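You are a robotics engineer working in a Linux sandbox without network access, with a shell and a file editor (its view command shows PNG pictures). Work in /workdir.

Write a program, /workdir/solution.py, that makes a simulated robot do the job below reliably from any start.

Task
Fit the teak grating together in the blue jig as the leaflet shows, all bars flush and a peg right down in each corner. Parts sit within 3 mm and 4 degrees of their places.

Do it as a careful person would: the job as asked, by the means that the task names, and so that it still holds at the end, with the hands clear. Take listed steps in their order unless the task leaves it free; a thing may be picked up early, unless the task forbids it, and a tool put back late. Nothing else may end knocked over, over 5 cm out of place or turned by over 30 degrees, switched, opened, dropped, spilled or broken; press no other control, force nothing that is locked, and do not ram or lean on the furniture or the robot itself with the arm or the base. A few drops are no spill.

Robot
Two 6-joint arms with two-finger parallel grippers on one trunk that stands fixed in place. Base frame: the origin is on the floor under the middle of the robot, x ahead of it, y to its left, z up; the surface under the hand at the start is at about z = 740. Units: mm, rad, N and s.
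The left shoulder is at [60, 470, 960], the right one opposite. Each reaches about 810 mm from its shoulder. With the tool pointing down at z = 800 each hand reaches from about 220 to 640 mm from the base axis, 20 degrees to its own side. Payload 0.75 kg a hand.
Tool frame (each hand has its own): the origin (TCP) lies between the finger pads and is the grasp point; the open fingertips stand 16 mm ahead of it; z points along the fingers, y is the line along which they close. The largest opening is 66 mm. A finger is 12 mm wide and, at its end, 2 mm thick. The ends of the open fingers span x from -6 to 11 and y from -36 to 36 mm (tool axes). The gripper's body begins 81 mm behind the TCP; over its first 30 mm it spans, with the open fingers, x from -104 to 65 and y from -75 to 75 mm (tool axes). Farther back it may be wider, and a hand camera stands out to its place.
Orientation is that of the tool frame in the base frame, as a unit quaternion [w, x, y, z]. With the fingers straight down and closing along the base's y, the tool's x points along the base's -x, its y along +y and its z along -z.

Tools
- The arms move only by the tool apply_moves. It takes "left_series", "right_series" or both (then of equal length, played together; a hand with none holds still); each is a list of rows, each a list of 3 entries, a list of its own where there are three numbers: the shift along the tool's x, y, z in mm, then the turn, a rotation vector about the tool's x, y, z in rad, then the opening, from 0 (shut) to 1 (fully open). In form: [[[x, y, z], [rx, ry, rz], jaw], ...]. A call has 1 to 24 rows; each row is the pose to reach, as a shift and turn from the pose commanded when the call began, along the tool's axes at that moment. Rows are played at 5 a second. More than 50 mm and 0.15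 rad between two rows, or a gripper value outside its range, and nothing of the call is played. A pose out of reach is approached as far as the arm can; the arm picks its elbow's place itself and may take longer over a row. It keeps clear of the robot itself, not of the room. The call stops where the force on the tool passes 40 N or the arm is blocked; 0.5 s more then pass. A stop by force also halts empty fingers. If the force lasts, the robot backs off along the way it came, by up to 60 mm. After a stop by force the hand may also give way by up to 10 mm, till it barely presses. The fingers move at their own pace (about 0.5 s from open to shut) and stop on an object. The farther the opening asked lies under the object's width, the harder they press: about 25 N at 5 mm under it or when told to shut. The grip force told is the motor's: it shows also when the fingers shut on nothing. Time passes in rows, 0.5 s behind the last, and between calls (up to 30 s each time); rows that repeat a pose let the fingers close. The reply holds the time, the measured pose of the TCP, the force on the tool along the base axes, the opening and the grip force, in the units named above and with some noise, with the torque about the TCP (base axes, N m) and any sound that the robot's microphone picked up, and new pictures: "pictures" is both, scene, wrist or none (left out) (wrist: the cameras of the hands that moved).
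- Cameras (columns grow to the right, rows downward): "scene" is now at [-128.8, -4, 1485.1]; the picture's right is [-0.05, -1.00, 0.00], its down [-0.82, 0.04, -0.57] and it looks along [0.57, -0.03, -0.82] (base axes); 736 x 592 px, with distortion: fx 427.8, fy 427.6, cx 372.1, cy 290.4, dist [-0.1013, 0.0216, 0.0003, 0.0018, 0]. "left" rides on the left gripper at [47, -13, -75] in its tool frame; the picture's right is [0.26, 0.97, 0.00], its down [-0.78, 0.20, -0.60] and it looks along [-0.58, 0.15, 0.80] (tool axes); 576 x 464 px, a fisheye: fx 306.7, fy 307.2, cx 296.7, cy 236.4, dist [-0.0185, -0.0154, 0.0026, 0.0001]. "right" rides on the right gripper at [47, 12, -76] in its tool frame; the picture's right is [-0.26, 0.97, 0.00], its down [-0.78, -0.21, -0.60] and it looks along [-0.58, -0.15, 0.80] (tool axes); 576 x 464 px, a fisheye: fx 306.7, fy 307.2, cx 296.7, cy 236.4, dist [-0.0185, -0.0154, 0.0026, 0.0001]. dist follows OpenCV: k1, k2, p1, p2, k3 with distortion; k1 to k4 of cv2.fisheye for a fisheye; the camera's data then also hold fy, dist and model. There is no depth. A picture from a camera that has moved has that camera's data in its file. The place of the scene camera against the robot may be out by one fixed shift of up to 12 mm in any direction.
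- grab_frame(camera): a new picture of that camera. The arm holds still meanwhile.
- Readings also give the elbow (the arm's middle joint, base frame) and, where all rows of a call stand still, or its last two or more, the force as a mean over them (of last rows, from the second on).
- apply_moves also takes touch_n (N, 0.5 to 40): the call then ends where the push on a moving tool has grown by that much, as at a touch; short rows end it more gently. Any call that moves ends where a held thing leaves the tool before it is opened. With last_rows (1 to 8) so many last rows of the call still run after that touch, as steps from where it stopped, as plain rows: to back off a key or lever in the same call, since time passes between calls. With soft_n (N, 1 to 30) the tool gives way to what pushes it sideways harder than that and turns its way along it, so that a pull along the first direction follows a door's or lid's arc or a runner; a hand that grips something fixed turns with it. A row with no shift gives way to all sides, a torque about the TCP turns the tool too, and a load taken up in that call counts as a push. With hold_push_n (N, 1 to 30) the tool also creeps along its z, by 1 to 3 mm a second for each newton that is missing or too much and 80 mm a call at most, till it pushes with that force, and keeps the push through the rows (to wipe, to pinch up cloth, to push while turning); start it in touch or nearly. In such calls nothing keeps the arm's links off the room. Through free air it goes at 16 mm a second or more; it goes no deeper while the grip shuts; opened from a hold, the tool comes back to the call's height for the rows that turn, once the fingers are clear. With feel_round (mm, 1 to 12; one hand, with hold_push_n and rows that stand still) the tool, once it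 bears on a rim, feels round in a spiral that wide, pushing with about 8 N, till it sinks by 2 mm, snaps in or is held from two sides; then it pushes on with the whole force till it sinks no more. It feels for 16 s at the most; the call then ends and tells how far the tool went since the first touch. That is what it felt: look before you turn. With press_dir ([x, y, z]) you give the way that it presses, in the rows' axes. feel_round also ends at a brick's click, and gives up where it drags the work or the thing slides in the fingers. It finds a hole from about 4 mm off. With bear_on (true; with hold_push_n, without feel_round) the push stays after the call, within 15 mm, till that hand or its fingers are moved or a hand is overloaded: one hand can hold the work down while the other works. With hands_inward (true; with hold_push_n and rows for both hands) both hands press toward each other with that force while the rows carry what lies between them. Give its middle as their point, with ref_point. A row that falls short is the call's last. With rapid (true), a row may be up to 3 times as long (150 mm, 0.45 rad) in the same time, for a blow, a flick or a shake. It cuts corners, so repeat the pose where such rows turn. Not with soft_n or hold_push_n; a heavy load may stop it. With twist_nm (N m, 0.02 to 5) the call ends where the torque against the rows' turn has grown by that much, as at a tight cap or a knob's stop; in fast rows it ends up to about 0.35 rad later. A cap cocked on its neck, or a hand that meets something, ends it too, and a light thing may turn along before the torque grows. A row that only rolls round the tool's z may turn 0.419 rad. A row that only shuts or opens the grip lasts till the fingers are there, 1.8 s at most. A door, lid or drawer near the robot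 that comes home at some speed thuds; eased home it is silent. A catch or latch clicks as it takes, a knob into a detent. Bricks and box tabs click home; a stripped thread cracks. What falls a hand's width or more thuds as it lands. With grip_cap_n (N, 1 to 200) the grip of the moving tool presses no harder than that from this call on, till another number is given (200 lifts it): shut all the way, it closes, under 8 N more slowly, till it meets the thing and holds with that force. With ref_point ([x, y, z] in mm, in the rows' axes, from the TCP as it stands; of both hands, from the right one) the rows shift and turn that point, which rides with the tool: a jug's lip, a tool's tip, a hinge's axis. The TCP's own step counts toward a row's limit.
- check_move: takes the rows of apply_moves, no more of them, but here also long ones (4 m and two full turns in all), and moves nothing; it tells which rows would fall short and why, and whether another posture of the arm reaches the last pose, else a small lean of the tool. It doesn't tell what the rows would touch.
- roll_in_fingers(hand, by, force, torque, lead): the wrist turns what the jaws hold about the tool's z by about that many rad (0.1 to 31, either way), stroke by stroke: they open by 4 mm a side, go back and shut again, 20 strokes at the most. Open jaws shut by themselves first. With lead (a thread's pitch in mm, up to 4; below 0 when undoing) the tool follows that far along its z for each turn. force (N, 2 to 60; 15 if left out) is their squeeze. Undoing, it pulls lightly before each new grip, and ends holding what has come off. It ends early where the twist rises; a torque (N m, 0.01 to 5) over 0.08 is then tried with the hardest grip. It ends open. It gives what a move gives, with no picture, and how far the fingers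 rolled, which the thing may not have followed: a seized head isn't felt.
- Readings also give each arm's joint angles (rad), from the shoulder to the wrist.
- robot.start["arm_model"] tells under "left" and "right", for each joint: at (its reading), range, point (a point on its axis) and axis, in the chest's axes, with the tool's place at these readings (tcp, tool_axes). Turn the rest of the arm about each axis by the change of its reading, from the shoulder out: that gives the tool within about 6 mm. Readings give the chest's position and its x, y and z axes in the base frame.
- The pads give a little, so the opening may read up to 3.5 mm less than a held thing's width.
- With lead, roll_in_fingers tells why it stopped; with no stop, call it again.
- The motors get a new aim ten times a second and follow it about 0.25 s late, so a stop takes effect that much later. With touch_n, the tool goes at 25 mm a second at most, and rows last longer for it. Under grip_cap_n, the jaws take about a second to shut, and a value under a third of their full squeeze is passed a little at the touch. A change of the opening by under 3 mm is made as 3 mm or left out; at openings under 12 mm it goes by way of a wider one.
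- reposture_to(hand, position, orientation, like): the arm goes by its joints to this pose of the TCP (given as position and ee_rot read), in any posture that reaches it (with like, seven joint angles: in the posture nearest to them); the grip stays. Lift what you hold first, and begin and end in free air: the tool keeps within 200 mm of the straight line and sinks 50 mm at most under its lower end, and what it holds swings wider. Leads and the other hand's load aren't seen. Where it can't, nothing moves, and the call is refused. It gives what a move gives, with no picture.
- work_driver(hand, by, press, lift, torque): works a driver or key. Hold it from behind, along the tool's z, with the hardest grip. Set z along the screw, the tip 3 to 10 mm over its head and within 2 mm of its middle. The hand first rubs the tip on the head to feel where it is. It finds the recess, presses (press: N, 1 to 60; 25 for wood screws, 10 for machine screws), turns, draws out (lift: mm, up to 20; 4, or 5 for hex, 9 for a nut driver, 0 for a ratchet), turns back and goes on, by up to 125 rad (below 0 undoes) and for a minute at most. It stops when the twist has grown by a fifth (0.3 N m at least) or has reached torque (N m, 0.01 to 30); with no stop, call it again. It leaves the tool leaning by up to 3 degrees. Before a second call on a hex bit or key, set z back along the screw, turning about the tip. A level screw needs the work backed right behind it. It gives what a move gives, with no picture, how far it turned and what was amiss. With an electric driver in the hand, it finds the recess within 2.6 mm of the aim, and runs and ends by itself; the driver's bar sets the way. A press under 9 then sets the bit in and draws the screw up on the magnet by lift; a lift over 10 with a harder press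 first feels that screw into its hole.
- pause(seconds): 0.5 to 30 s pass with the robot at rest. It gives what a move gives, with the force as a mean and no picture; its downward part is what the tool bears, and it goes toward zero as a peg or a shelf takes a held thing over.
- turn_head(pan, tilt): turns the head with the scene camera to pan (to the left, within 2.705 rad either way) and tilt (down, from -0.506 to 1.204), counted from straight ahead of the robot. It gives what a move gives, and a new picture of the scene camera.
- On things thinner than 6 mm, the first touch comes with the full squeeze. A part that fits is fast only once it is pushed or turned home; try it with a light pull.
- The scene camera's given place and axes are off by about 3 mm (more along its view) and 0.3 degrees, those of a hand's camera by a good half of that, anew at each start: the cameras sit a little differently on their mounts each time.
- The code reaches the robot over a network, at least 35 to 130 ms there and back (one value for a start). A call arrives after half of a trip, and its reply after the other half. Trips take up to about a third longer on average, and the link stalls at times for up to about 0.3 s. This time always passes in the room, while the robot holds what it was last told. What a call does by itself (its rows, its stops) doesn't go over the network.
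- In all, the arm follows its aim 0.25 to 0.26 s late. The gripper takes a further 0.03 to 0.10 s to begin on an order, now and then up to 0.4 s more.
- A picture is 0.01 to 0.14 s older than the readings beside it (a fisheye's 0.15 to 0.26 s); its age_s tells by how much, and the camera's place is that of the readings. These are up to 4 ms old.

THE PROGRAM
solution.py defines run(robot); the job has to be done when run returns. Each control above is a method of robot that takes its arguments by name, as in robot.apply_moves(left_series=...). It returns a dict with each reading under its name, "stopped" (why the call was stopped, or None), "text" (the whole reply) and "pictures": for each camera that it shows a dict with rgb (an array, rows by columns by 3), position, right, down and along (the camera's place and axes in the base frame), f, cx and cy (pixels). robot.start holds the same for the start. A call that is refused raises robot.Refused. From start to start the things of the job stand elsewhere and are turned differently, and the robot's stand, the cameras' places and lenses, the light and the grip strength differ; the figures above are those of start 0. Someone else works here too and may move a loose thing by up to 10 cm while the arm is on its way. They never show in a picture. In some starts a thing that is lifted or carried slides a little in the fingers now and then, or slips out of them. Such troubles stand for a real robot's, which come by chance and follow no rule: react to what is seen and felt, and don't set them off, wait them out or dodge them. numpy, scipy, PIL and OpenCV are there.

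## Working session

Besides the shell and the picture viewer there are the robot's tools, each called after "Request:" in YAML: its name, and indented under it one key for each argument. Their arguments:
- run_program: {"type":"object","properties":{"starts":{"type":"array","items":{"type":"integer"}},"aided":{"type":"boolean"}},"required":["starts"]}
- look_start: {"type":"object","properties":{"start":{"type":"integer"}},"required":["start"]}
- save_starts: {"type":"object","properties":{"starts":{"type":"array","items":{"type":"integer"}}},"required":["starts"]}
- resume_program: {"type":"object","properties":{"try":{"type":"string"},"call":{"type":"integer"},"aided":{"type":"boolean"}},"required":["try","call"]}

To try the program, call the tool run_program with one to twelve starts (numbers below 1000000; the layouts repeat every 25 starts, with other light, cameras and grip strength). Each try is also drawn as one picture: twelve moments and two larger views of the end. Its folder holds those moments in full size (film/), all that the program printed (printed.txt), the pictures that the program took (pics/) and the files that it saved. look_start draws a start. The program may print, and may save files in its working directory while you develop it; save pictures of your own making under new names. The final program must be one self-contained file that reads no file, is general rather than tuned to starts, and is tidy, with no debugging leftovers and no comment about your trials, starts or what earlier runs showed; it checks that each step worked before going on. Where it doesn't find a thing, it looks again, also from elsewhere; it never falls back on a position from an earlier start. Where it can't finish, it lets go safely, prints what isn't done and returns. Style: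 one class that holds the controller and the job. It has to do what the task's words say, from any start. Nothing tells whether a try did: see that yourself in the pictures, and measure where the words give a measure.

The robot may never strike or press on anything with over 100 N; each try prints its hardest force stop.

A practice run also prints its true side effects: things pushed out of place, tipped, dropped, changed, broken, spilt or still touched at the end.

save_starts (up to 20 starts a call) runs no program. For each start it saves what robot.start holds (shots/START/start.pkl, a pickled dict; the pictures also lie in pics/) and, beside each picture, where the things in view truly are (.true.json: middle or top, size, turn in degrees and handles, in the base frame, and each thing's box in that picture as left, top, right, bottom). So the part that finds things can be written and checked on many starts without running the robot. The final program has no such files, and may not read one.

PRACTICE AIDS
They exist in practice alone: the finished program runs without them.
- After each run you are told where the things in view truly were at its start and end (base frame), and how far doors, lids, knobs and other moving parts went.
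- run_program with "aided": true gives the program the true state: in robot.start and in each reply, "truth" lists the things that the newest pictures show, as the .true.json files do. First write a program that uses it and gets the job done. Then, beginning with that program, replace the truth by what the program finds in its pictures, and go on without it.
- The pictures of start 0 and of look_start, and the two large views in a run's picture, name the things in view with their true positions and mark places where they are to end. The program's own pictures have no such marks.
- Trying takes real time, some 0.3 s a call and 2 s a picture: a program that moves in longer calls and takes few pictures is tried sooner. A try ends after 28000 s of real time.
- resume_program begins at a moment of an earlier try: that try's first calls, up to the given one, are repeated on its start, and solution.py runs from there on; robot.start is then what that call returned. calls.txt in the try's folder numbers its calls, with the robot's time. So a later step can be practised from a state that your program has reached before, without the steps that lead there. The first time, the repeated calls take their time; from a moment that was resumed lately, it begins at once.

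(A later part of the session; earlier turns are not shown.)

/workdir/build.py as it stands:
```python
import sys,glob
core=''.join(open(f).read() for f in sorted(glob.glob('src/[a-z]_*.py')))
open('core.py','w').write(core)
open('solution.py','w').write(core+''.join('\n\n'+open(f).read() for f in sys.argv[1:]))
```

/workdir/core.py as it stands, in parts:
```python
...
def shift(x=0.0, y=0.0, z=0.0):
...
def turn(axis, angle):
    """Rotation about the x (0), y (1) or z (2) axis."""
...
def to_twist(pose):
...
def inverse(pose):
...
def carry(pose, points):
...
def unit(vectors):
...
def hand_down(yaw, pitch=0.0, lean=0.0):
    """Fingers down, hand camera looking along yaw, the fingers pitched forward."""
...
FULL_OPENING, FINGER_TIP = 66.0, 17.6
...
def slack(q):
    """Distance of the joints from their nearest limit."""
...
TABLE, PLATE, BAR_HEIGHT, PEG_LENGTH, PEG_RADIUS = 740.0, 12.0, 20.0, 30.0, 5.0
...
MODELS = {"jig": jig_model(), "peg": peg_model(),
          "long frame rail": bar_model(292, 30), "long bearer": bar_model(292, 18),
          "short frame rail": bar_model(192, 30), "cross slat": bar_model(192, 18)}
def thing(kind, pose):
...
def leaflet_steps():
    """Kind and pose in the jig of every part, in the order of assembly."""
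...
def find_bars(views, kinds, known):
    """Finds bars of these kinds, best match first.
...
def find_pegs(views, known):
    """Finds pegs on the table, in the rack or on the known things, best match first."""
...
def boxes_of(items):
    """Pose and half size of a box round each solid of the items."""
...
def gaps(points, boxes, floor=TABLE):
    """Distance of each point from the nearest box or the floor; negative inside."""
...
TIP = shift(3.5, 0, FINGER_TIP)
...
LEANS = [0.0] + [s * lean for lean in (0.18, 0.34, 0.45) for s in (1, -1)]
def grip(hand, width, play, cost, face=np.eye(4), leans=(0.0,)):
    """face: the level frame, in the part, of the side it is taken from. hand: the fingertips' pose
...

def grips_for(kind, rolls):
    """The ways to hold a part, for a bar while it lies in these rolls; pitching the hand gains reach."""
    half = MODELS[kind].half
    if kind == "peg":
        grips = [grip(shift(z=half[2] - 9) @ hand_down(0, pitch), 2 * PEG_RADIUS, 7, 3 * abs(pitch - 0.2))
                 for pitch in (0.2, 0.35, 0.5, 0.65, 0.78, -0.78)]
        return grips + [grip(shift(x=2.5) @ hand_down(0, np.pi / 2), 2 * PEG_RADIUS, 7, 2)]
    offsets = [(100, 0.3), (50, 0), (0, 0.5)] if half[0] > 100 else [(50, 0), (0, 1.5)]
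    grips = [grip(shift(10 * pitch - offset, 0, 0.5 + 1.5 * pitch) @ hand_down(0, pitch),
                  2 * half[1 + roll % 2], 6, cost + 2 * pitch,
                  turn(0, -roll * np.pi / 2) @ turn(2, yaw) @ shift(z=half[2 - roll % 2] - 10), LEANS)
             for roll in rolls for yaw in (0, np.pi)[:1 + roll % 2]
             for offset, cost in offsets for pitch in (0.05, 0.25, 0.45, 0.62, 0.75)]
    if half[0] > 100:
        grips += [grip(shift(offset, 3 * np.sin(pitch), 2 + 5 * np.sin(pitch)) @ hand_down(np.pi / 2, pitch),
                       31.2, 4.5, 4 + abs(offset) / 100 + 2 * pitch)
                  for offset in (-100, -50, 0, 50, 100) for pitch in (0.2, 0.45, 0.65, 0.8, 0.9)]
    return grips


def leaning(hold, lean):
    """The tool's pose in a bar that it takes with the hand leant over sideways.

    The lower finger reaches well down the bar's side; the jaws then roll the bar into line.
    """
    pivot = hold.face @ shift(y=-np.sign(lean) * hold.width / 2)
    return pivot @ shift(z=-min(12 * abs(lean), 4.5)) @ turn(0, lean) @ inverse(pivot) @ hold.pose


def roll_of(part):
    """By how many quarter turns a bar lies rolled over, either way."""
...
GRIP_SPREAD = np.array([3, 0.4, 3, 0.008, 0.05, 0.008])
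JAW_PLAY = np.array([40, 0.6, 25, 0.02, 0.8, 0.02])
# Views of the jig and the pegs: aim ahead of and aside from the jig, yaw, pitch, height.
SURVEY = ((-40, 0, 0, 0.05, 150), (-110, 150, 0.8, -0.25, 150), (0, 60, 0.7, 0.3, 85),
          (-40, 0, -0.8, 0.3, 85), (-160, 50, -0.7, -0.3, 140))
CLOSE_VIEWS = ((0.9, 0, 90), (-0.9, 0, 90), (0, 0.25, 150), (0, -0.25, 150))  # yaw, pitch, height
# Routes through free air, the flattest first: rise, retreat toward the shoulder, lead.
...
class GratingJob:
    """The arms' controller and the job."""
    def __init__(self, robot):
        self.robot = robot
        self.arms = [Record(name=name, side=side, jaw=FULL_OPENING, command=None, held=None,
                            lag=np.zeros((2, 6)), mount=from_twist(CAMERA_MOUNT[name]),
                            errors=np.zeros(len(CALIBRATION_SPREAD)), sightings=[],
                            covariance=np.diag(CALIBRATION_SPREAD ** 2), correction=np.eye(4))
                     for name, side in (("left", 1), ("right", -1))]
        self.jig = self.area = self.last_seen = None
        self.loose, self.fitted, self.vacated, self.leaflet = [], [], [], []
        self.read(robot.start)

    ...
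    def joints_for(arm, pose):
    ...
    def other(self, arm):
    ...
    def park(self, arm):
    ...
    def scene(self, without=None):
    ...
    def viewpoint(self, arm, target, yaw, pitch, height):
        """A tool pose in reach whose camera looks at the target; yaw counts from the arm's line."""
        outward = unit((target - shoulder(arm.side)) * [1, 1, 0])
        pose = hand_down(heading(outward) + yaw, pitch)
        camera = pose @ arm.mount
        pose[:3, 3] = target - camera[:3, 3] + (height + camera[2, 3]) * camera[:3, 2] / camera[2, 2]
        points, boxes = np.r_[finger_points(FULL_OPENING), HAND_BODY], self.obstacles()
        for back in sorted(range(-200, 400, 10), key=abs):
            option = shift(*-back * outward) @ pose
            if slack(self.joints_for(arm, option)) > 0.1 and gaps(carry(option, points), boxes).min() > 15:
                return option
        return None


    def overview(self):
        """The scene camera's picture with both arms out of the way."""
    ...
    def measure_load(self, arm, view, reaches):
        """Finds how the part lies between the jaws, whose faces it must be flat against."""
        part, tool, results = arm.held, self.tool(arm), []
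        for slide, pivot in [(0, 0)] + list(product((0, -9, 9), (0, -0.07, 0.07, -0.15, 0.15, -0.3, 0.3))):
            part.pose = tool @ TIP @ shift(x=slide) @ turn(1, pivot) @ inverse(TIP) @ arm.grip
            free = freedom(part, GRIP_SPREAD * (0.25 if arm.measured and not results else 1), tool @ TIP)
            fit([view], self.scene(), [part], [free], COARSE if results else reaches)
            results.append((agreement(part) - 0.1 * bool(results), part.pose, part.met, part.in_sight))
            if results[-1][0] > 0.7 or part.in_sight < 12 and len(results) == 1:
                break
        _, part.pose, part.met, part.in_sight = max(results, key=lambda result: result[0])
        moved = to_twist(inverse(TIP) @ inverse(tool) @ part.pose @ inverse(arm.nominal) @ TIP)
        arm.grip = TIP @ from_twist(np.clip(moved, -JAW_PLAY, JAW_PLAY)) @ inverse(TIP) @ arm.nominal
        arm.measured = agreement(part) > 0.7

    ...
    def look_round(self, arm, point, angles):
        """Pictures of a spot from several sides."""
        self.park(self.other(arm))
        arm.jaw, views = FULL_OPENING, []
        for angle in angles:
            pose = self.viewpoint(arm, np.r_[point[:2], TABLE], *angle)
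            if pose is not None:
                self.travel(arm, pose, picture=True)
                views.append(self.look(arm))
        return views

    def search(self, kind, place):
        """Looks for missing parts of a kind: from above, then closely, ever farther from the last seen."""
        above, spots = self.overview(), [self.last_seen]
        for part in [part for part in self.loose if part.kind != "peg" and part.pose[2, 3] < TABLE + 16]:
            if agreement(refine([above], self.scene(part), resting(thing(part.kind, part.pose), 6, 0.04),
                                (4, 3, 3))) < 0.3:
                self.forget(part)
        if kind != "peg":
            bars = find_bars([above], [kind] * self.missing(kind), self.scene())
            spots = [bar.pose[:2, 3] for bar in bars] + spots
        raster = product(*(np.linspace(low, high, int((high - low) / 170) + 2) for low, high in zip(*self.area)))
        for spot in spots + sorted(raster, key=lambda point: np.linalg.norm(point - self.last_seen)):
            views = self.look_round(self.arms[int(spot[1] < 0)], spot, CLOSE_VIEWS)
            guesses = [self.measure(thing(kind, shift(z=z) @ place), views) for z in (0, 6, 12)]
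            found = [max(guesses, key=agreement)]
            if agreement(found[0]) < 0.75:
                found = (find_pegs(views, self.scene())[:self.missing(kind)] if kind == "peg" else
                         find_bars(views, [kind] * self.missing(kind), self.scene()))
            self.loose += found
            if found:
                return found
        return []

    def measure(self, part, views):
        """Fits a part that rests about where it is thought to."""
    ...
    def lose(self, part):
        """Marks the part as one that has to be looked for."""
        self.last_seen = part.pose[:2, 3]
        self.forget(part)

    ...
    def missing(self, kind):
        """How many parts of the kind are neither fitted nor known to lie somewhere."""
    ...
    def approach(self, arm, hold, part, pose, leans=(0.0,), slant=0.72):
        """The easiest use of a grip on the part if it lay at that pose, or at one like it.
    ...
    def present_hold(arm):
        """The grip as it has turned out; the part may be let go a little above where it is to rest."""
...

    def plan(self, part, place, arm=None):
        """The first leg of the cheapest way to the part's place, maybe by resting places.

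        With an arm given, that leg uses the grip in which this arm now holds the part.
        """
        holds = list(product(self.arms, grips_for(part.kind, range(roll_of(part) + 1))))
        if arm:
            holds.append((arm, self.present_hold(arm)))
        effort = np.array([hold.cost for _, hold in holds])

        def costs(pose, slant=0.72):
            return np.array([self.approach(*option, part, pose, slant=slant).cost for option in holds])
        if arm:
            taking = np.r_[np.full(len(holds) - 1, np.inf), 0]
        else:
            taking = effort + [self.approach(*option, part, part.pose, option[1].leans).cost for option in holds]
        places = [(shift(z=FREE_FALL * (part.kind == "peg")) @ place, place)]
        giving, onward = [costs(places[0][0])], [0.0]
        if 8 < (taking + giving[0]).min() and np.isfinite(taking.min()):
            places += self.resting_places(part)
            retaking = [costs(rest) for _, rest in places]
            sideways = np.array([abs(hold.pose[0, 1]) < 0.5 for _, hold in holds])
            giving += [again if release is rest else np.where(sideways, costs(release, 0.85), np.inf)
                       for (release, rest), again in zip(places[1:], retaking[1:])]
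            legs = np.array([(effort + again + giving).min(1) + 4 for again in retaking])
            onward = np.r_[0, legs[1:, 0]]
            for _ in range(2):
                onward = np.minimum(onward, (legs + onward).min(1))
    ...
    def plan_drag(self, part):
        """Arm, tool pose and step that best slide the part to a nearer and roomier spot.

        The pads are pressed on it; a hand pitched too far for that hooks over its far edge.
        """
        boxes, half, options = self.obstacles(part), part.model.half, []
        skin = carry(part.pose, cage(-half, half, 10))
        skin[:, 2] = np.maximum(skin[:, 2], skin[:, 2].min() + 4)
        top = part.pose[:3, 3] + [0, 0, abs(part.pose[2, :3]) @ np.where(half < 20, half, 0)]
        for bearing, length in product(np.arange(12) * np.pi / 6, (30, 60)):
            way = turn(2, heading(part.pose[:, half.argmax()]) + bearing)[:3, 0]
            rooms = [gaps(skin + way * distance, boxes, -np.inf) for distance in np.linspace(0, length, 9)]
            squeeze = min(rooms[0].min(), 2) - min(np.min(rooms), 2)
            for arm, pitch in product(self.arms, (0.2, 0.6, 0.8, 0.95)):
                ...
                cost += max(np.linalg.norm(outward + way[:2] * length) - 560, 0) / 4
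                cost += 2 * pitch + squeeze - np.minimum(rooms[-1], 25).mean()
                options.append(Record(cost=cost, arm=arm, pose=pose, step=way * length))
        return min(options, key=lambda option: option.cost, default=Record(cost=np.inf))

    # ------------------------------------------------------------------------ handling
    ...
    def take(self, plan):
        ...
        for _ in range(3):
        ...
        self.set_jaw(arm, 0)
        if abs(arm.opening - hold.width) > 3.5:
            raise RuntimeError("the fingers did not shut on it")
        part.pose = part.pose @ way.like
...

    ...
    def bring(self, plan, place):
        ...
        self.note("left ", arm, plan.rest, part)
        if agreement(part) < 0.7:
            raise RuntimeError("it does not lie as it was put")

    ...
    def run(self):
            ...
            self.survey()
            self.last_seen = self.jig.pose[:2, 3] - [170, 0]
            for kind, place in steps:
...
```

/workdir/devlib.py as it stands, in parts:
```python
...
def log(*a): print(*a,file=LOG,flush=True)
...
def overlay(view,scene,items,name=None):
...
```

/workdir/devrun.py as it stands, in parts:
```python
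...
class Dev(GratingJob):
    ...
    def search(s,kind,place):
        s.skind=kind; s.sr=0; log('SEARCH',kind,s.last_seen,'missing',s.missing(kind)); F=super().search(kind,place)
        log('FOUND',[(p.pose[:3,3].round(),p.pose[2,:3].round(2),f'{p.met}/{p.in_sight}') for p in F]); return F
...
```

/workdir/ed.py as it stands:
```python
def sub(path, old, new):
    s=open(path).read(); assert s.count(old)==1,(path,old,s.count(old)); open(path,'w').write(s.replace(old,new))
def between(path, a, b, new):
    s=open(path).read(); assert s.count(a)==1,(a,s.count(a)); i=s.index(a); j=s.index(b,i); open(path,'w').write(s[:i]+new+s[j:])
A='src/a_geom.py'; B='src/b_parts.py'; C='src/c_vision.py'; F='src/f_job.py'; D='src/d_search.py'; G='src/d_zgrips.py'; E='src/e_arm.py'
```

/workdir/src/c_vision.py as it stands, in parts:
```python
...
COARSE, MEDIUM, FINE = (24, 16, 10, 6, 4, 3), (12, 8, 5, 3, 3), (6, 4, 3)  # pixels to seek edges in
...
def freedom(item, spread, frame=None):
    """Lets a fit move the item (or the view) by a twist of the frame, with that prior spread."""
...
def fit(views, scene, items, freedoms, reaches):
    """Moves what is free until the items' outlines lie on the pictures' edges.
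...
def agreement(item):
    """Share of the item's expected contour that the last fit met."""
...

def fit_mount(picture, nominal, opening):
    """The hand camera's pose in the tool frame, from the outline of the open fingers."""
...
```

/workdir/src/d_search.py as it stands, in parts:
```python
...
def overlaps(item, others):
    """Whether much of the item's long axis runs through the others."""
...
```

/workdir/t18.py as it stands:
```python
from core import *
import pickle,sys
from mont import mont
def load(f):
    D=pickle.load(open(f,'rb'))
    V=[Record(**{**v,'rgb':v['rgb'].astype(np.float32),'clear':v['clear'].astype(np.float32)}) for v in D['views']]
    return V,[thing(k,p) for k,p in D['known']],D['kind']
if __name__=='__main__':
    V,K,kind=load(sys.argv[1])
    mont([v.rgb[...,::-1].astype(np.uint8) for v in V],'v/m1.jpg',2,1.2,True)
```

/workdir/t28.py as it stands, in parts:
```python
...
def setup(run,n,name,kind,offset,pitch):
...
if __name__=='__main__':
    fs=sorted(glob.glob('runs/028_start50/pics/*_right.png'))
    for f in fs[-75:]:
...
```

```bash
cd /workdir && python - <<'EOF'
from ed import *
between(F,"        part, tool, results = arm.held, self.tool(arm), []\n","        _, part.pose, part.met",
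'''        part, tool, results = arm.held, self.tool(arm), []
        level = unit(np.cross(tool[:3, 1], [0, 0, 1]))
        for slide, pivot in LOAD_TRIALS:
            part.pose = shift(*slide * level) @ tool @ TIP @ turn(1, pivot) @ inverse(TIP) @ arm.grip
            free = freedom(part, GRIP_SPREAD * (0.25 if arm.measured and not results else 1), tool @ TIP)
            fit([view], self.scene(), [part], [free], COARSE if pivot else MEDIUM if slide else reaches)
            results.append((agreement(part) - 0.015 * bool(slide) - 0.08 * bool(pivot),
                            part.pose, part.met, part.in_sight))
            good = max(result[0] for result in results) > 0.7
            if good and (arm.measured or len(results) >= 7) or part.in_sight < 12 and len(results) == 1:
                break
''')
sub(E,"""JAW_PLAY = np.array([40, 0.6, 25, 0.02, 0.8, 0.02])
""","""JAW_PLAY = np.array([40, 0.6, 25, 0.02, 0.8, 0.02])
# Slides and pivots between the jaws from which the fit of a held part is started.
LOAD_TRIALS = [(slide, 0) for slide in (0, -4, 4, -8, 8, -12, 12)]
LOAD_TRIALS += product((0, -9, 9), (-0.07, 0.07, -0.15, 0.15, -0.3, 0.3))
""")
EOF
python build.py devlib.py devrun.py
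cat > t30.py <<'EOF'
from t28 import *
import sys
class J(GratingJob):
    def __init__(s): s.jig=None; s.fitted=[]; s.loose=[]
    def tool(s,arm): return s.T
j=J()
for n in sys.argv[2:]:
  v,tool,part=setup(sys.argv[1],n,'right','cross slat',50,.45); j.T=tool; j.loose=[part]; p0=part.pose
  for off in (0,-3,-6,-9,5):
    nominal=inverse(tool)@p0
    arm=Record(held=part,measured=False,nominal=nominal,grip=inverse(tool)@p0@shift(off))
    t=time.time(); j.measure_load(arm,v,COARSE)
    print(n,off,to_twist(shift(45)@inverse(p0)@part.pose@shift(-45))*[1,1,1,57,57,57],part.met,part.in_sight,round(time.time()-t,2))
EOF
ls runs/028_start50/pics/*_right.png | awk -F/ '{print $4}' | sed 's/_right.png//' | tr '\n' ' ' | tail -c 420; grep -n "TAKE" runs/028_start50/log.txt | tail -2; python t30.py 028_start50 358
```

```text
292 295 296 297 299 300 304 306 308 309 311 312 316 317 318 319 320 321 322 323 324 326 327 332 333 335 336 337 338 342 343 344 346 348 350 351 352 353 355 357 358 359 360 361 362 364 367 368 369 370 371 372 374 376 377 379 381 382 383 384 385 386 389 391 392 393 395 397 398 399 400 401 402 404 406 407 408 409 411 413 414 416 417 419 423 428 430 431 432 433 435 436 438 439 441 442 443 444 447 448 449 450 452 453 454 207:TAKE 8 cross slat [ 334.1 -279.1  750. ] roll 0 right final cost 1.0 at [-49.5   0.    0.6] pitch 0.05 w 18.0 lean 0.0 call 264 t647
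228:TAKE 9 cross slat [ 761. -430.  750.] roll 0 right final cost 8.3 at [-45.5   0.    1.2] pitch 0.45 w 18.0 lean 0.18 call 289 t703
358 0 [ 1.7 -0.   4.4 -0.4  1.8 -0.4] 385 489 0.26
358 -3 [ 1.7 -0.   4.3 -0.3  1.8 -0.3] 384 488 0.26
358 -6 [ 1.7 -0.1  4.3 -0.3  1.8 -0.3] 384 488 0.26
358 -9 [ 1.7 -0.   4.4 -0.3  1.8 -0.3] 385 490 0.24
358 5 [ 1.7 -0.1  4.3 -0.3  1.8 -0.3] 381 484 0.21
```

```bash
cd /workdir && cat >> t30.py <<'EOF'
  cv2.imwrite('v/m1.jpg',overlay(v,[part],[part]))
EOF
python t30.py 028_start50 358 | tail -1
```

```text
358 5 [ 1.7 -0.1  4.3 -0.3  1.8 -0.3] 381 484 0.48
```

View /workdir/v/m1.jpg

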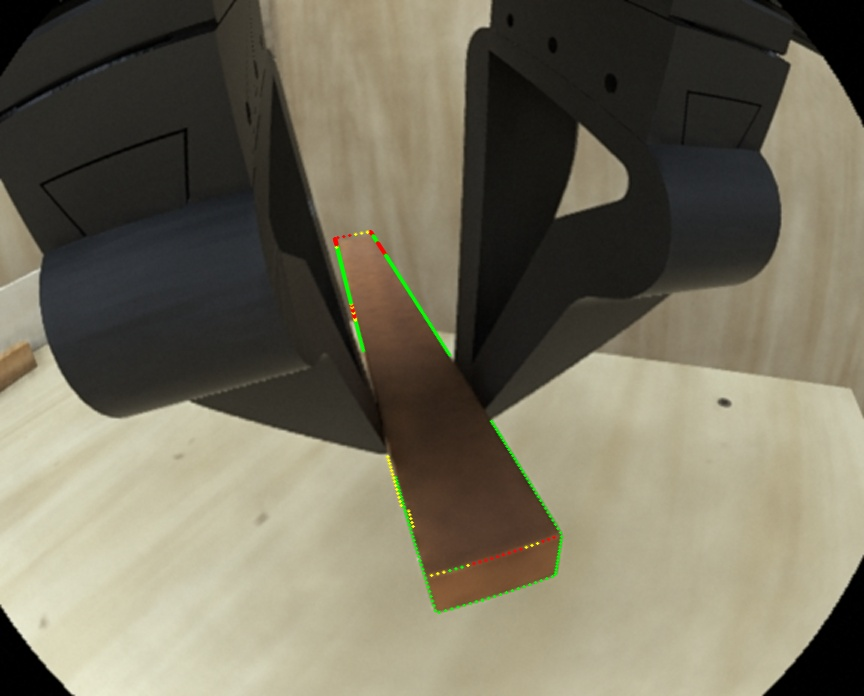

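```bash
cd /workdir && cat t11.py | head -50; grep -n "FOUND\|DRAG" runs/028_start55/log.txt | cut -c1-200 | head -8; python t18.py runs/028_start55/round3.pkl
```

```text
import core
from core import *
import pickle,time,sys
np.set_printoptions(linewidth=200,suppress=True,precision=1)
def setup(s):
    D=pickle.load(open(f'runs/009_start{s}/data.pkl','rb')); v=make_view(D['scene'])
    J=GratingJob(Record(start=D['start'])); J.jig=thing('jig',D['jig']); J.fixtures=[find_leaflet(v,J.jig)]
    for a,b in zip(J.arms,D['arms']): a.errors=b.errors.copy(); a.errors[6:9]*=[1.8,1.35,1]
    J.loose=[thing(k,p) for k,p in pickle.load(open(f'/tmp/loose{s}.pkl','rb'))]
    pts=np.concatenate([carry(p.pose,cage(-p.model.half,p.model.half,999)) for p in J.loose])[:,:2]; J.area=pts.min(0),pts.max(0)
    return J
def chain(J,parts,place):
    o=''
    for k in range(6):
        plan=min([J.plan(p,place) for p in parts],key=lambda p:p.cost); parts=[plan.part]; kind=plan.part.kind
        if not np.isfinite(plan.cost): o+='FAIL'; break
        h=inverse(plan.hold.face)@plan.hold.pose@TIP; lean=(plan.part.pose@J.approach(plan.arm,plan.hold,plan.part,plan.part.pose,plan.hold.leans).tool)[2,1]
        o+=f"{plan.arm.name[0].upper()}{'t' if plan.hold.width==31.2 else ''}{abs(h[0,3]):.0f}/{np.arctan2(h[0,2]+h[1,2],-h[2,2]):.2f}"+(f"l{abs(lean):.2f}" if abs(lean)>.05 else '')+f"({plan.cost:.0f})"
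        p=plan.part.pose
        if kind!='peg' and p[2,3]<757: J.vacated.append((plan.part.model.half[0],shift(*p[:2,3],TABLE)@turn(2,heading(p[:2,0]))))
        plan.part.pose=plan.rest
        if plan.final: break
        o+='>' if plan.release is plan.rest else '^'
    return plan,o
if __name__=='__main__':
  ROLL=int(sys.argv[2])
  for s in map(int,sys.argv[3:]):
    J=setup(s); t=time.time(); out=[]
    for kind,place in leaflet_steps():
        place=J.jig.pose@place; parts=[p for p in J.loose if p.kind==kind]
        if ROLL:
            if kind=='peg': break
            parts=[min([J.plan(p,place) for p in parts],key=lambda p:p.cost).part]
            parts[0].pose=lying(kind,shift(z=-10)@parts[0].pose,ROLL)
        plan,o=chain(J,parts,place)
        if ROLL: o=''.join(c for c in o if c in 'LRt^>')+o[o.find('('):o.find(')')+1]+('FAIL' if 'FAIL' in o else '')
        plan.part.pose=place; J.loose=[p for p in J.loose if p is not plan.part]; J.fitted.append(plan.part); out.append(o)
    if not ROLL: out=[o if '>' in o or 'F' in o or 'l' in o or 't' in o else o[0] for o in out]
    print(s,J.jig.pose[:2,3].round(),f'{time.time()-t:.0f}s',' '.join(out[:4]),'|',' '.join(out[4:10]),'|',' '.join(out[10:]),flush=True)
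48:FOUND [(array([639., 331., 750.]), array([ 0., -0.,  1.]), '1003/1131')]
61:FOUND [(array([635., 333., 750.]), array([ 0., -0.,  1.]), '1029/1138')]
131:FOUND [(array([468.,  60., 770.]), array([0. , 0.8, 0.6]), '396/447')]
132:DRAG short frame rail [467.7  59.9 769.8] left [-0.1 60.   0. ] pitch 0.2 cost -7.4 call 171
141:FOUND [(array([468.,  60., 770.]), array([0. , 0.8, 0.7]), '355/405')]
142:DRAG short frame rail [467.9  60.  769.6] left [-0.7 60.   0. ] pitch 0.2 cost -7.3 call 185
151:FOUND [(array([468.,  60., 770.]), array([0. , 0.8, 0.7]), '365/401')]
152:DRAG short frame rail [468.1  60.4 769.8] left [-0.7 60.   0. ] pitch 0.2 cost -7.3 call 199
```

View /workdir/v/m1.jpg

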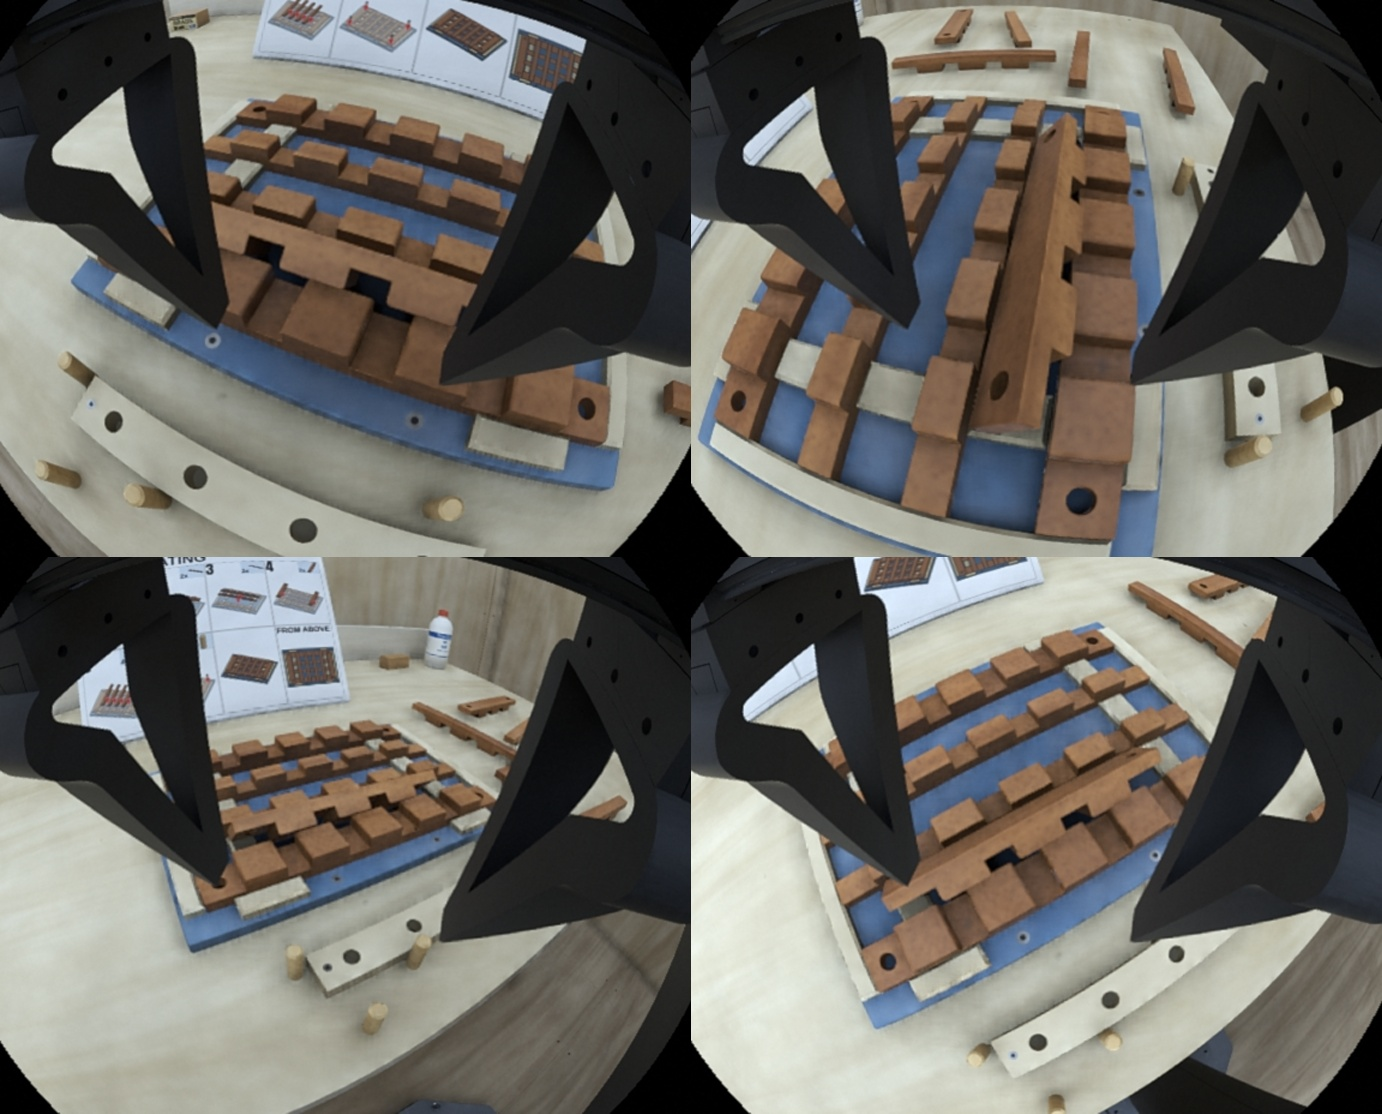

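```bash
cd /workdir && python - <<'EOF'
from ed import *
between(G,"def grips_for(kind, rolls):","def leaning",'''def side_grip(kind, roll, yaw, offset, pitch, cost, depth=9.5):
    """A grip across a bar that lies in that roll, offset from its middle toward the hand's camera."""
    half = MODELS[kind].half
    face = turn(0, -roll * np.pi / 2) @ turn(2, yaw) @ shift(z=half[2 - roll % 2] - 10)
    return grip(shift(10 * pitch - offset, 0, 10 - depth + 1.5 * pitch) @ hand_down(0, pitch),
                2 * half[1 + roll % 2], 6, cost + 2 * pitch, face, LEANS)


def grips_for(kind, rolls):
    """The ways to hold a part, for a bar while it lies in these rolls; pitching the hand gains reach."""
    half = MODELS[kind].half
    if kind == "peg":
        grips = [grip(shift(z=half[2] - 9) @ hand_down(0, pitch), 2 * PEG_RADIUS, 7, 3 * abs(pitch - 0.2))
                 for pitch in (0.2, 0.35, 0.5, 0.65, 0.78, -0.78)]
        return grips + [grip(shift(x=2.5) @ hand_down(0, np.pi / 2), 2 * PEG_RADIUS, 7, 2)]
    offsets = [(100, 0.3), (50, 0), (0, 0.5)] if half[0] > 100 else [(50, 0), (0, 1.5)]
    grips = [side_grip(kind, roll, yaw, offset, pitch, cost)
             for roll in rolls for yaw in (0, np.pi)[:1 + roll % 2]
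             for offset, cost in offsets for pitch in (0.05, 0.25, 0.45, 0.62, 0.75)]
    if half[0] > 100:
        grips += [grip(shift(offset, 3 * np.sin(pitch), 2 + 5 * np.sin(pitch)) @ hand_down(np.pi / 2, pitch),
                       31.2, 4.5, 4 + abs(offset) / 100 + 2 * pitch)
                  for offset in (-100, -50, 0, 50, 100) for pitch in (0.2, 0.45, 0.65, 0.8, 0.9)]
    return grips


def odd_grips(kind):
    """Grips all along a bar, also shallow ones, for when it lies close among other things."""
    reach, solids = MODELS[kind].half[0] * 0.75, boxes_of([thing(kind, np.eye(4))])
    grips = [side_grip(kind, roll, yaw, offset, pitch, abs(offset - 20) / 40 + 9.5 - depth, depth)
             for roll in range(3) for yaw in (0, np.pi)[:1 + roll % 2] for depth in (9.5, 6.5)
             for offset in np.arange(-reach, reach, 4) for pitch in (0.05, 0.3, 0.55)]
    return [hold for hold in grips if gaps(carry(hold.pose @ TIP, np.array(
        [[0, -hold.width / 2, -3], [0, hold.width / 2, -3]])), solids, -np.inf).max() < 0.1]


''')
sub(F,'''    def plan(self, part, place, arm=None):
        """The first leg of the cheapest way to the part's place, maybe by resting places.

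        With an arm given, that leg uses the grip in which this arm now holds the part.
        """
        holds = list(product(self.arms, grips_for(part.kind, range(roll_of(part) + 1))))
        if arm:
            holds.append((arm, self.present_hold(arm)))
        effort = np.array([hold.cost for _, hold in holds])

        def costs(pose, slant=0.72):
            return np.array([self.approach(*option, part, pose, slant=slant).cost for option in holds])
        if arm:
            taking = np.r_[np.full(len(holds) - 1, np.inf), 0]
        else:
            taking = effort + [self.approach(*option, part, part.pose, option[1].leans).cost for option in holds]
''','''    def plan(self, part, place, arm=None):
        """The first leg of the cheapest way to the part's place, maybe by resting places.

        With an arm given, that leg uses the grip in which this arm now holds the part.
        """
        def taking_cost(option):
            return option[1].cost + self.approach(*option, part, part.pose, option[1].leans).cost

        def costs(pose, slant=0.72):
            return np.array([self.approach(*option, part, pose, slant=slant).cost for option in holds])
        holds = list(product(self.arms, grips_for(part.kind, range(roll_of(part) + 1))))
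        if arm:
            holds.append((arm, self.present_hold(arm)))
            taking = np.r_[np.full(len(holds) - 1, np.inf), 0]
        else:
            if part.kind != "peg" and not np.isfinite(min(map(taking_cost, holds))):
                holds += sorted(product(self.arms, odd_grips(part.kind)), key=taking_cost)[:12]
            taking = np.array([taking_cost(option) for option in holds])
        effort = np.array([hold.cost for _, hold in holds])
''')
EOF
python build.py devlib.py devrun.py
cat > t31.py <<'EOF'
from t18 import *
import time
np.set_printoptions(linewidth=200,suppress=True,precision=2)
V,K,kind=load(sys.argv[1])
D=pickle.load(open('runs/009_start0/data.pkl','rb'))
J=GratingJob(Record(start=D['start'])); J.jig=K[0]
steps=[J.jig.pose@p for _,p in leaflet_steps()]
J.fitted=[k for k in K[1:] if any(np.allclose(k.pose,p) for p in steps)]; J.loose=[k for k in K[1:] if not any(k is f for f in J.fitted)]
J.area=np.array([230,-600.]),np.array([760,600.])
part=find_bars(V,[kind],K)[0]; J.loose.append(part); print(inverse(J.jig.pose)@part.pose)
t=time.time(); plan=J.plan(part,steps[len(J.fitted)]); print(time.time()-t,plan.cost,plan.arm.name,plan.hold.width,plan.hold.cost,plan.release is plan.rest,plan.rest[:3,3])
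w=J.approach(plan.arm,plan.hold,part,part.pose,plan.hold.leans); print(w.cost,w.opening); print(inverse(J.jig.pose)@part.pose@w.tool@TIP)
G=odd_grips(kind); print(len(G), sum(np.isfinite(J.approach(a,h,part,part.pose,h.leans).cost) for a in J.arms for h in G))
EOF
python t31.py runs/028_start55/round3.pkl
```

```text
[[ 1.   -0.02 -0.01 13.18]
 [ 0.    0.62 -0.79 52.59]
 [ 0.02  0.79  0.62 29.89]
 [ 0.    0.    0.    1.  ]]
21.4026038646698 10.624078020961807 left 20.0 0.29999999999999927 False [520.63 563.37 750.  ]
4.75281785972518 32.0
[[ 1.   -0.   -0.03 24.59]
 [-0.02 -0.89 -0.46 55.64]
 [-0.03  0.46 -0.88 34.34]
 [ 0.    0.    0.    1.  ]]
630 183
```

```bash
cd /workdir && python - <<'EOF'
from ed import *
sub(F,"        if abs(arm.opening - hold.width) > 3.5:\n","        if not -3.5 < arm.opening - hold.width < 7:\n")
sub(F,"""        above, spots = self.overview(), [self.last_seen]
""","""        above, spots = self.overview(), [self.last_seen[:2, 3]]
""")
sub(F,"""        for spot in spots + sorted(raster, key=lambda point: np.linalg.norm(point - self.last_seen)):
""","""        for spot in spots + sorted(raster, key=lambda point: np.linalg.norm(point - spots[-1])):
""")
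sub(F,"""            guesses = [self.measure(thing(kind, shift(z=z) @ place), views) for z in (0, 6, 12)]
            found = [max(guesses, key=agreement)]
            if agreement(found[0]) < 0.75:
""","""            guesses = [self.measure(thing(kind, pose), views)
                       for pose in [self.last_seen] + [shift(z=z) @ place for z in (0, 6, 12)]]
            found = [max(guesses, key=agreement)]
            if agreement(found[0]) < 0.75 or overlaps(found[0], self.fitted + self.loose):
""")
sub(F,"        self.last_seen = part.pose[:2, 3]\n","        self.last_seen = part.pose\n")
sub(F,"self.last_seen = self.jig.pose[:2, 3] - [170, 0]","self.last_seen = shift(-170) @ self.jig.pose")
sub(F,"        if agreement(part) < 0.7:\n            raise RuntimeError(\"it does not lie","        if part.met < max(0.7 * part.in_sight - 5, 12):\n            raise RuntimeError(\"it does not lie")
sub(F,"""                cost += 2 * pitch + squeeze - np.minimum(rooms[-1], 25).mean()
""","""                cost += 2 * pitch + squeeze - np.minimum(rooms[-1], 25).mean()
                cost += 20 * sum(np.linalg.norm(tried.pose[:3, 3] - pose[:3, 3]) < 25
                                 and unit(tried.step) @ way > 0.8 for tried in self.drags)
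""")
sub(F,"""        self.park(self.other(arm))
        arm.jaw, start = FULL_OPENING, part.pose[:3, 3]
""","""        self.drags.append(plan)
        self.park(self.other(arm))
        arm.jaw, start = FULL_OPENING, part.pose[:3, 3]
""")
sub(E,"self.loose, self.fitted, self.vacated, self.leaflet = [], [], [], []","self.loose, self.fitted, self.vacated, self.drags, self.leaflet = [], [], [], [], []")
sub(E,"""            if slack(self.joints_for(arm, option)) > 0.1 and gaps(carry(option, points), boxes).min() > 15:
""","""            q = self.joints_for(arm, option)
            if slack(q) > 0.1 and abs(q[0]) < 2 and gaps(carry(option, points), boxes).min() > 15:
""")
sub('devrun.py',"log('SEARCH',kind,s.last_seen,","log('SEARCH',kind,s.last_seen[:3,3],")
EOF
sed -n '/def overlaps/,/^def teak/p' src/d_search.py; python build.py devlib.py devrun.py
```

```text
def overlaps(item, others):
    """Whether much of the item's long axis runs through the others."""
    axis = np.eye(3)[item.model.half.argmax()] * (item.model.half - 4)
    spine = carry(item.pose, np.linspace(-1, 1, 31)[:, None] * axis)
    return np.mean(gaps(spine, boxes_of(others), -np.inf) < 1) > 0.3


def teak_marks(view, known):
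```

```bash
cd /workdir && python - <<'EOF'
from ed import *
between(F,"            guesses = [self.measure(thing(kind, pose), views)\n","            self.loose += found\n",
'''            found = (find_pegs(views, self.scene())[:self.missing(kind)] if kind == "peg" else
                     find_bars(views, [kind] * self.missing(kind), self.scene()))
            likely = [self.last_seen] + [shift(z=z) @ place for z in (0, 6, 12)]
            guess = max((self.measure(thing(kind, pose), views) for pose in likely), key=agreement)
            if convincing(guess) and agreement(guess) > max(map(agreement, found), default=0):
                found = [guess]
''')
sub(F,"        if part.met < max(0.7 * part.in_sight - 5, 12):\n","        if not convincing(part):\n")
sub(C,'''def fit_mount(''','''def convincing(item):
    return item.met > max(0.7 * item.in_sight - 5, 12)


def fit_mount(''')
EOF
python build.py devlib.py devrun.py
```

```text
(no output)
```

Request:
run_program:
  starts: [55,56,57,58,59,60]

```text
start 55: the program ran to its end; ended at 1149 s after 457 calls; force stops 0; side effects: none; picture: runs/029_start55/film.png
truly, at the start (base frame, mm): long frame rail middle [506.0, 384.0, 750.0], turned 0.0 degrees; long bearer middle [568.0, 249.0, 750.0], turned -169.0 degrees; long bearer middle [554.0, 474.0, 750.0], turned -19.0 degrees; long frame rail middle [499.0, 327.0, 750.0], turned 0.0 degrees; short frame rail middle [398.0, -297.0, 750.0], turned -93.0 degrees; cross slat middle [343.0, -243.0, 750.0], turned -95.0 degrees; cross slat middle [457.0, -261.0, 750.0], turned -90.0 degrees; cross slat middle [555.0, -371.0, 750.0], turned -73.0 degrees; cross slat middle [580.0, -228.0, 750.0], turned 8.0 degrees; short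 frame rail middle [654.0, -391.0, 750.0], turned -81.0 degrees; oak peg middle [358.0, 149.0, 755.0], turned 42.0 degrees; oak peg middle [328.0, 78.0, 755.0], turned 13.0 degrees; oak peg middle [304.0, 127.0, 755.0], turned 162.0 degrees; oak peg middle [375.0, -33.0, 755.0], turned 128.0 degrees
truly, at the end (base frame, mm): long frame rail middle [434.0, 40.0, 762.0], turned -90.0 degrees; long bearer middle [540.0, 40.0, 762.0], turned 90.0 degrees; long bearer middle [490.0, 40.0, 762.0], turned -90.0 degrees; long frame rail middle [596.0, 40.0, 762.0], turned 90.0 degrees; short frame rail middle [515.0, 171.0, 762.0], turned 0.0 degrees; cross slat middle [515.0, 65.0, 762.0], turned 0.0 degrees; cross slat middle [515.0, -35.0, 762.0], turned -180.0 degrees; cross slat middle [515.0, 15.0, 762.0], turned -180.0 degrees; cross slat middle [515.0, 115.0, 762.0], turned -180.0 degrees; short frame rail middle [515.0, -91.0, 762.0], turned -180.0 degrees; oak peg middle [434.0, -92.0, 767.0], turned -8.0 degrees; oak peg middle [596.0, -91.0, 767.0], turned 116.0 degrees; oak peg middle [434.0, 171.0, 767.0], turned 144.0 degrees
long bearer: it slipped out of the fingers
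The grating is together.
legs 19 seats 21 troubles 1 fitted 14

start 56: the program ran to its end; ended at 1465 s after 591 calls; force stops 0; side effects: none; picture: runs/029_start56/film.png
truly, at the start (base frame, mm): long frame rail middle [457.0, 444.0, 750.0], turned 0.0 degrees; long bearer middle [503.0, 305.0, 750.0], turned 5.0 degrees; long bearer middle [519.0, 540.0, 750.0], turned -11.0 degrees; long frame rail middle [470.0, 371.0, 750.0], turned -2.0 degrees; short frame rail middle [360.0, -343.0, 750.0], turned -130.0 degrees; cross slat middle [260.0, -81.0, 750.0], turned -88.0 degrees; cross slat middle [533.0, -215.0, 750.0], turned -95.0 degrees; cross slat middle [480.0, -251.0, 750.0], turned -95.0 degrees; cross slat middle [592.0, -259.0, 750.0], turned -101.0 degrees; short frame rail middle [667.0, -315.0, 750.0], turned -93.0 degrees; oak peg middle [318.0, 260.0, 755.0], turned 162.0 degrees; oak peg middle [268.0, 222.0, 755.0], turned -133.0 degrees; oak peg middle [317.0, 73.0, 755.0], turned 11.0 degrees; oak peg middle [343.0, 18.0, 755.0], turned -15.0 degrees
truly, at the end (base frame, mm): long frame rail middle [384.0, 90.0, 762.0], turned -90.0 degrees; long bearer middle [440.0, 90.0, 762.0], turned -90.0 degrees; long bearer middle [490.0, 90.0, 762.0], turned -90.0 degrees; long frame rail middle [546.0, 90.0, 762.0], turned -90.0 degrees; short frame rail middle [464.0, 221.0, 762.0], turned 180.0 degrees; cross slat middle [465.0, 165.0, 762.0], turned 0.0 degrees; cross slat middle [465.0, 115.0, 762.0], turned 0.0 degrees; cross slat middle [465.0, 15.0, 762.0], turned -180.0 degrees; cross slat middle [465.0, 65.0, 762.0], turned 180.0 degrees; short frame rail middle [464.0, -41.0, 762.0], turned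 180.0 degrees; oak peg middle [383.0, -41.0, 767.0], turned -63.0 degrees; oak peg middle [545.0, -41.0, 767.0], turned 33.0 degrees
short frame rail: it is not where it was
cross slat: it would not go down
cross slat: it would not go down
cross slat: it would not go down
cross slat: it would not go down
The grating is together.
legs 21 seats 33 troubles 5 fitted 14

start 57: the program ran to its end; ended at 1907 s after 651 calls; force stops 0; side effects: none; picture: runs/029_start57/film.png
truly, at the start (base frame, mm): long frame rail middle [526.0, 340.0, 750.0], turned -2.0 degrees; long bearer middle [597.0, 202.0, 750.0], turned 1.0 degrees; long bearer middle [593.0, 446.0, 750.0], turned 176.0 degrees; long frame rail middle [657.0, 264.0, 750.0], turned 0.0 degrees; short frame rail middle [451.0, -298.0, 750.0], turned -92.0 degrees; cross slat middle [374.0, -237.0, 750.0], turned -107.0 degrees; cross slat middle [507.0, -366.0, 750.0], turned -95.0 degrees; cross slat middle [562.0, -309.0, 750.0], turned -88.0 degrees; cross slat middle [700.0, -292.0, 750.0], turned -77.0 degrees; short frame rail middle [611.0, -377.0, 750.0], turned -88.0 degrees; oak peg middle [423.0, 216.0, 755.0], turned -3.0 degrees; oak peg middle [444.0, 72.0, 755.0], turned 119.0 degrees; oak peg middle [374.0, -13.0, 755.0], turned 148.0 degrees; oak peg middle [350.0, -89.0, 755.0], turned 93.0 degrees
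truly, at the end (base frame, mm): long frame rail middle [646.0, -10.0, 762.0], turned -90.0 degrees; long bearer middle [540.0, -10.0, 762.0], turned -90.0 degrees; long bearer middle [590.0, -10.0, 762.0], turned 90.0 degrees; long frame rail middle [484.0, -10.0, 762.0], turned -90.0 degrees; short frame rail middle [570.0, 183.0, 755.0], turned 0.0 degrees; cross slat middle [565.0, 65.0, 762.0], turned 0.0 degrees; cross slat middle [565.0, -35.0, 762.0], turned 180.0 degrees; cross slat middle [565.0, 15.0, 762.0], turned 180.0 degrees; cross slat middle [565.0, -85.0, 762.0], turned 180.0 degrees; short frame rail middle [566.0, -141.0, 762.0], turned 180.0 degrees; oak peg middle [485.0, 121.0, 767.0], turned -4.0 degrees; oak peg middle [484.0, -141.0, 767.0], turned 142.0 degrees; oak peg middle [646.0, -141.0, 767.0], turned 86.0 degrees; oak peg middle [646.0, 121.0, 767.0], turned 123.0 degrees
long frame rail: it slipped out of the fingers
cross slat: it slipped out of the fingers
peg: it does not lie as it was put
peg: it is not where it was
peg: it is not where it was
peg: it is not where it was
peg: it is not where it was
peg: it is not where it was
peg: it is not where it was
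The grating is together.
legs 23 seats 25 troubles 8 fitted 14

start 58: the program ran to its end; ended at 1382 s after 453 calls; force stops 0; side effects: none; picture: runs/029_start58/film.png
truly, at the start (base frame, mm): long frame rail middle [505.0, 439.0, 750.0], turned 0.0 degrees; long bearer middle [574.0, 297.0, 750.0], turned -6.0 degrees; long bearer middle [497.0, 518.0, 750.0], turned -177.0 degrees; long frame rail middle [560.0, 384.0, 750.0], turned -1.0 degrees; short frame rail middle [466.0, -255.0, 750.0], turned -89.0 degrees; cross slat middle [397.0, -168.0, 750.0], turned 88.0 degrees; cross slat middle [508.0, -230.0, 750.0], turned -90.0 degrees; cross slat middle [570.0, -289.0, 750.0], turned -88.0 degrees; cross slat middle [735.0, -257.0, 750.0], turned 89.0 degrees; short frame rail middle [642.0, -207.0, 750.0], turned -107.0 degrees; oak peg middle [425.0, 185.0, 755.0], turned -155.0 degrees; oak peg middle [349.0, 181.0, 755.0], turned -148.0 degrees; oak peg middle [338.0, 96.0, 755.0], turned 95.0 degrees; oak peg middle [364.0, -27.0, 755.0], turned 131.0 degrees
truly, at the end (base frame, mm): long frame rail middle [646.0, 90.0, 762.0], turned 90.0 degrees; long bearer middle [590.0, 90.0, 762.0], turned -90.0 degrees; long bearer middle [540.0, 90.0, 762.0], turned 90.0 degrees; long frame rail middle [484.0, 90.0, 762.0], turned -90.0 degrees; short frame rail middle [565.0, -40.0, 762.0], turned 180.0 degrees; cross slat middle [397.0, -168.0, 750.0], turned 88.0 degrees; cross slat middle [623.0, 565.0, 749.0], turned 13.0 degrees; cross slat middle [570.0, -289.0, 750.0], turned -88.0 degrees; cross slat middle [735.0, -257.0, 750.0], turned 89.0 degrees; short frame rail middle [565.0, 221.0, 762.0], turned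 0.0 degrees; oak peg middle [425.0, 185.0, 755.0], turned -155.0 degrees; oak peg middle [349.0, 181.0, 755.0], turned -148.0 degrees; oak peg middle [338.0, 96.0, 755.0], turned 95.0 degrees; oak peg middle [364.0, -27.0, 755.0], turned 131.0 degrees; brad box middle [990.0, 610.0, 757.0], turned -84.0 degrees
short frame rail: it is not where it was
cross slat: it slipped out of the fingers
cross slat: it does not lie as it was put
cross slat: it does not lie as it was put
cross slat: it does not lie as it was put
cross slat: it does not lie as it was put
cross slat: it does not lie as it was put
cross slat: it does not lie as it was put
gave up
legs 18 seats 16 troubles 9 fitted 6

start 59: the program ran to its end; ended at 1223 s after 500 calls; force stops 0; side effects: none; picture: runs/029_start59/film.png
truly, at the start (base frame, mm): long frame rail middle [499.0, 414.0, 750.0], turned 0.0 degrees; long bearer middle [457.0, 251.0, 750.0], turned -4.0 degrees; long bearer middle [522.0, 554.0, 750.0], turned -150.0 degrees; long frame rail middle [455.0, 330.0, 750.0], turned 0.0 degrees; short frame rail middle [401.0, -268.0, 750.0], turned -94.0 degrees; cross slat middle [323.0, -282.0, 750.0], turned -97.0 degrees; cross slat middle [452.0, -294.0, 750.0], turned -93.0 degrees; cross slat middle [495.0, -246.0, 750.0], turned 88.0 degrees; cross slat middle [692.0, -337.0, 750.0], turned 107.0 degrees; short frame rail middle [588.0, -243.0, 750.0], turned -77.0 degrees; oak peg middle [303.0, 183.0, 755.0], turned -48.0 degrees; oak peg middle [307.0, 148.0, 755.0], turned 71.0 degrees; oak peg middle [310.0, 10.0, 755.0], turned -42.0 degrees; oak peg middle [309.0, 39.0, 755.0], turned -140.0 degrees
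truly, at the end (base frame, mm): long frame rail middle [434.0, 40.0, 762.0], turned -90.0 degrees; long bearer middle [490.0, 40.0, 762.0], turned -90.0 degrees; long bearer middle [540.0, 40.0, 762.0], turned 90.0 degrees; long frame rail middle [596.0, 40.0, 762.0], turned 90.0 degrees; short frame rail middle [516.0, 171.0, 762.0], turned 0.0 degrees; cross slat middle [515.0, 15.0, 762.0], turned 0.0 degrees; cross slat middle [515.0, 65.0, 762.0], turned 0.0 degrees; cross slat middle [515.0, 115.0, 762.0], turned 180.0 degrees; cross slat middle [515.0, -35.0, 762.0], turned -180.0 degrees; short frame rail middle [518.0, -153.0, 755.0], turned 178.0 degrees; oak peg middle [434.0, -91.0, 767.0], turned -5.0 degrees; oak peg middle [596.0, -91.0, 767.0], turned 33.0 degrees
peg: it does not lie as it was put
The grating is together.
legs 17 seats 25 troubles 1 fitted 14

start 60: the program ran to its end; ended at 1070 s after 413 calls; force stops 0; side effects: none; picture: runs/029_start60/film.png
truly, at the start (base frame, mm): long frame rail middle [421.0, 243.0, 750.0], turned 3.0 degrees; long bearer middle [503.0, 105.0, 750.0], turned -4.0 degrees; long bearer middle [494.0, 323.0, 750.0], turned -12.0 degrees; long frame rail middle [459.0, 177.0, 750.0], turned 1.0 degrees; short frame rail middle [353.0, -532.0, 750.0], turned -87.0 degrees; cross slat middle [286.0, -445.0, 750.0], turned -90.0 degrees; cross slat middle [454.0, -490.0, 750.0], turned 88.0 degrees; cross slat middle [432.0, -342.0, 750.0], turned -167.0 degrees; cross slat middle [704.0, -355.0, 750.0], turned 19.0 degrees; short frame rail middle [583.0, -474.0, 750.0], turned 20.0 degrees; oak peg middle [266.0, -9.0, 755.0], turned 108.0 degrees; oak peg middle [271.0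, -70.0, 755.0], turned 41.0 degrees; oak peg middle [321.0, -80.0, 755.0], turned 22.0 degrees; oak peg middle [327.0, -176.0, 745.0], turned -90.0 degrees
truly, at the end (base frame, mm): long frame rail middle [384.0, -110.0, 762.0], turned 90.0 degrees; long bearer middle [490.0, -110.0, 762.0], turned -90.0 degrees; long bearer middle [440.0, -110.0, 762.0], turned -90.0 degrees; long frame rail middle [546.0, -110.0, 762.0], turned -90.0 degrees; short frame rail middle [465.0, -241.0, 762.0], turned -180.0 degrees; cross slat middle [465.0, -185.0, 762.0], turned 0.0 degrees; cross slat middle [465.0, -135.0, 762.0], turned -180.0 degrees; cross slat middle [465.0, -35.0, 762.0], turned -180.0 degrees; cross slat middle [465.0, -85.0, 762.0], turned 0.0 degrees; short frame rail middle [464.0, 21.0, 762.0], turned 0.0 degrees; oak peg middle [383.0, 21.0, 767.0], turned 169.0 degrees; oak peg middle [546.0, -240.0, 767.0], turned -19.0 degrees; oak peg middle [545.0, 22.0, 767.0], turned 38.0 degrees; oak peg middle [384.0, -242.0, 767.0], turned 93.0 degrees
long bearer: it is not where it was
The grating is together.
legs 17 seats 20 troubles 1 fitted 14
```

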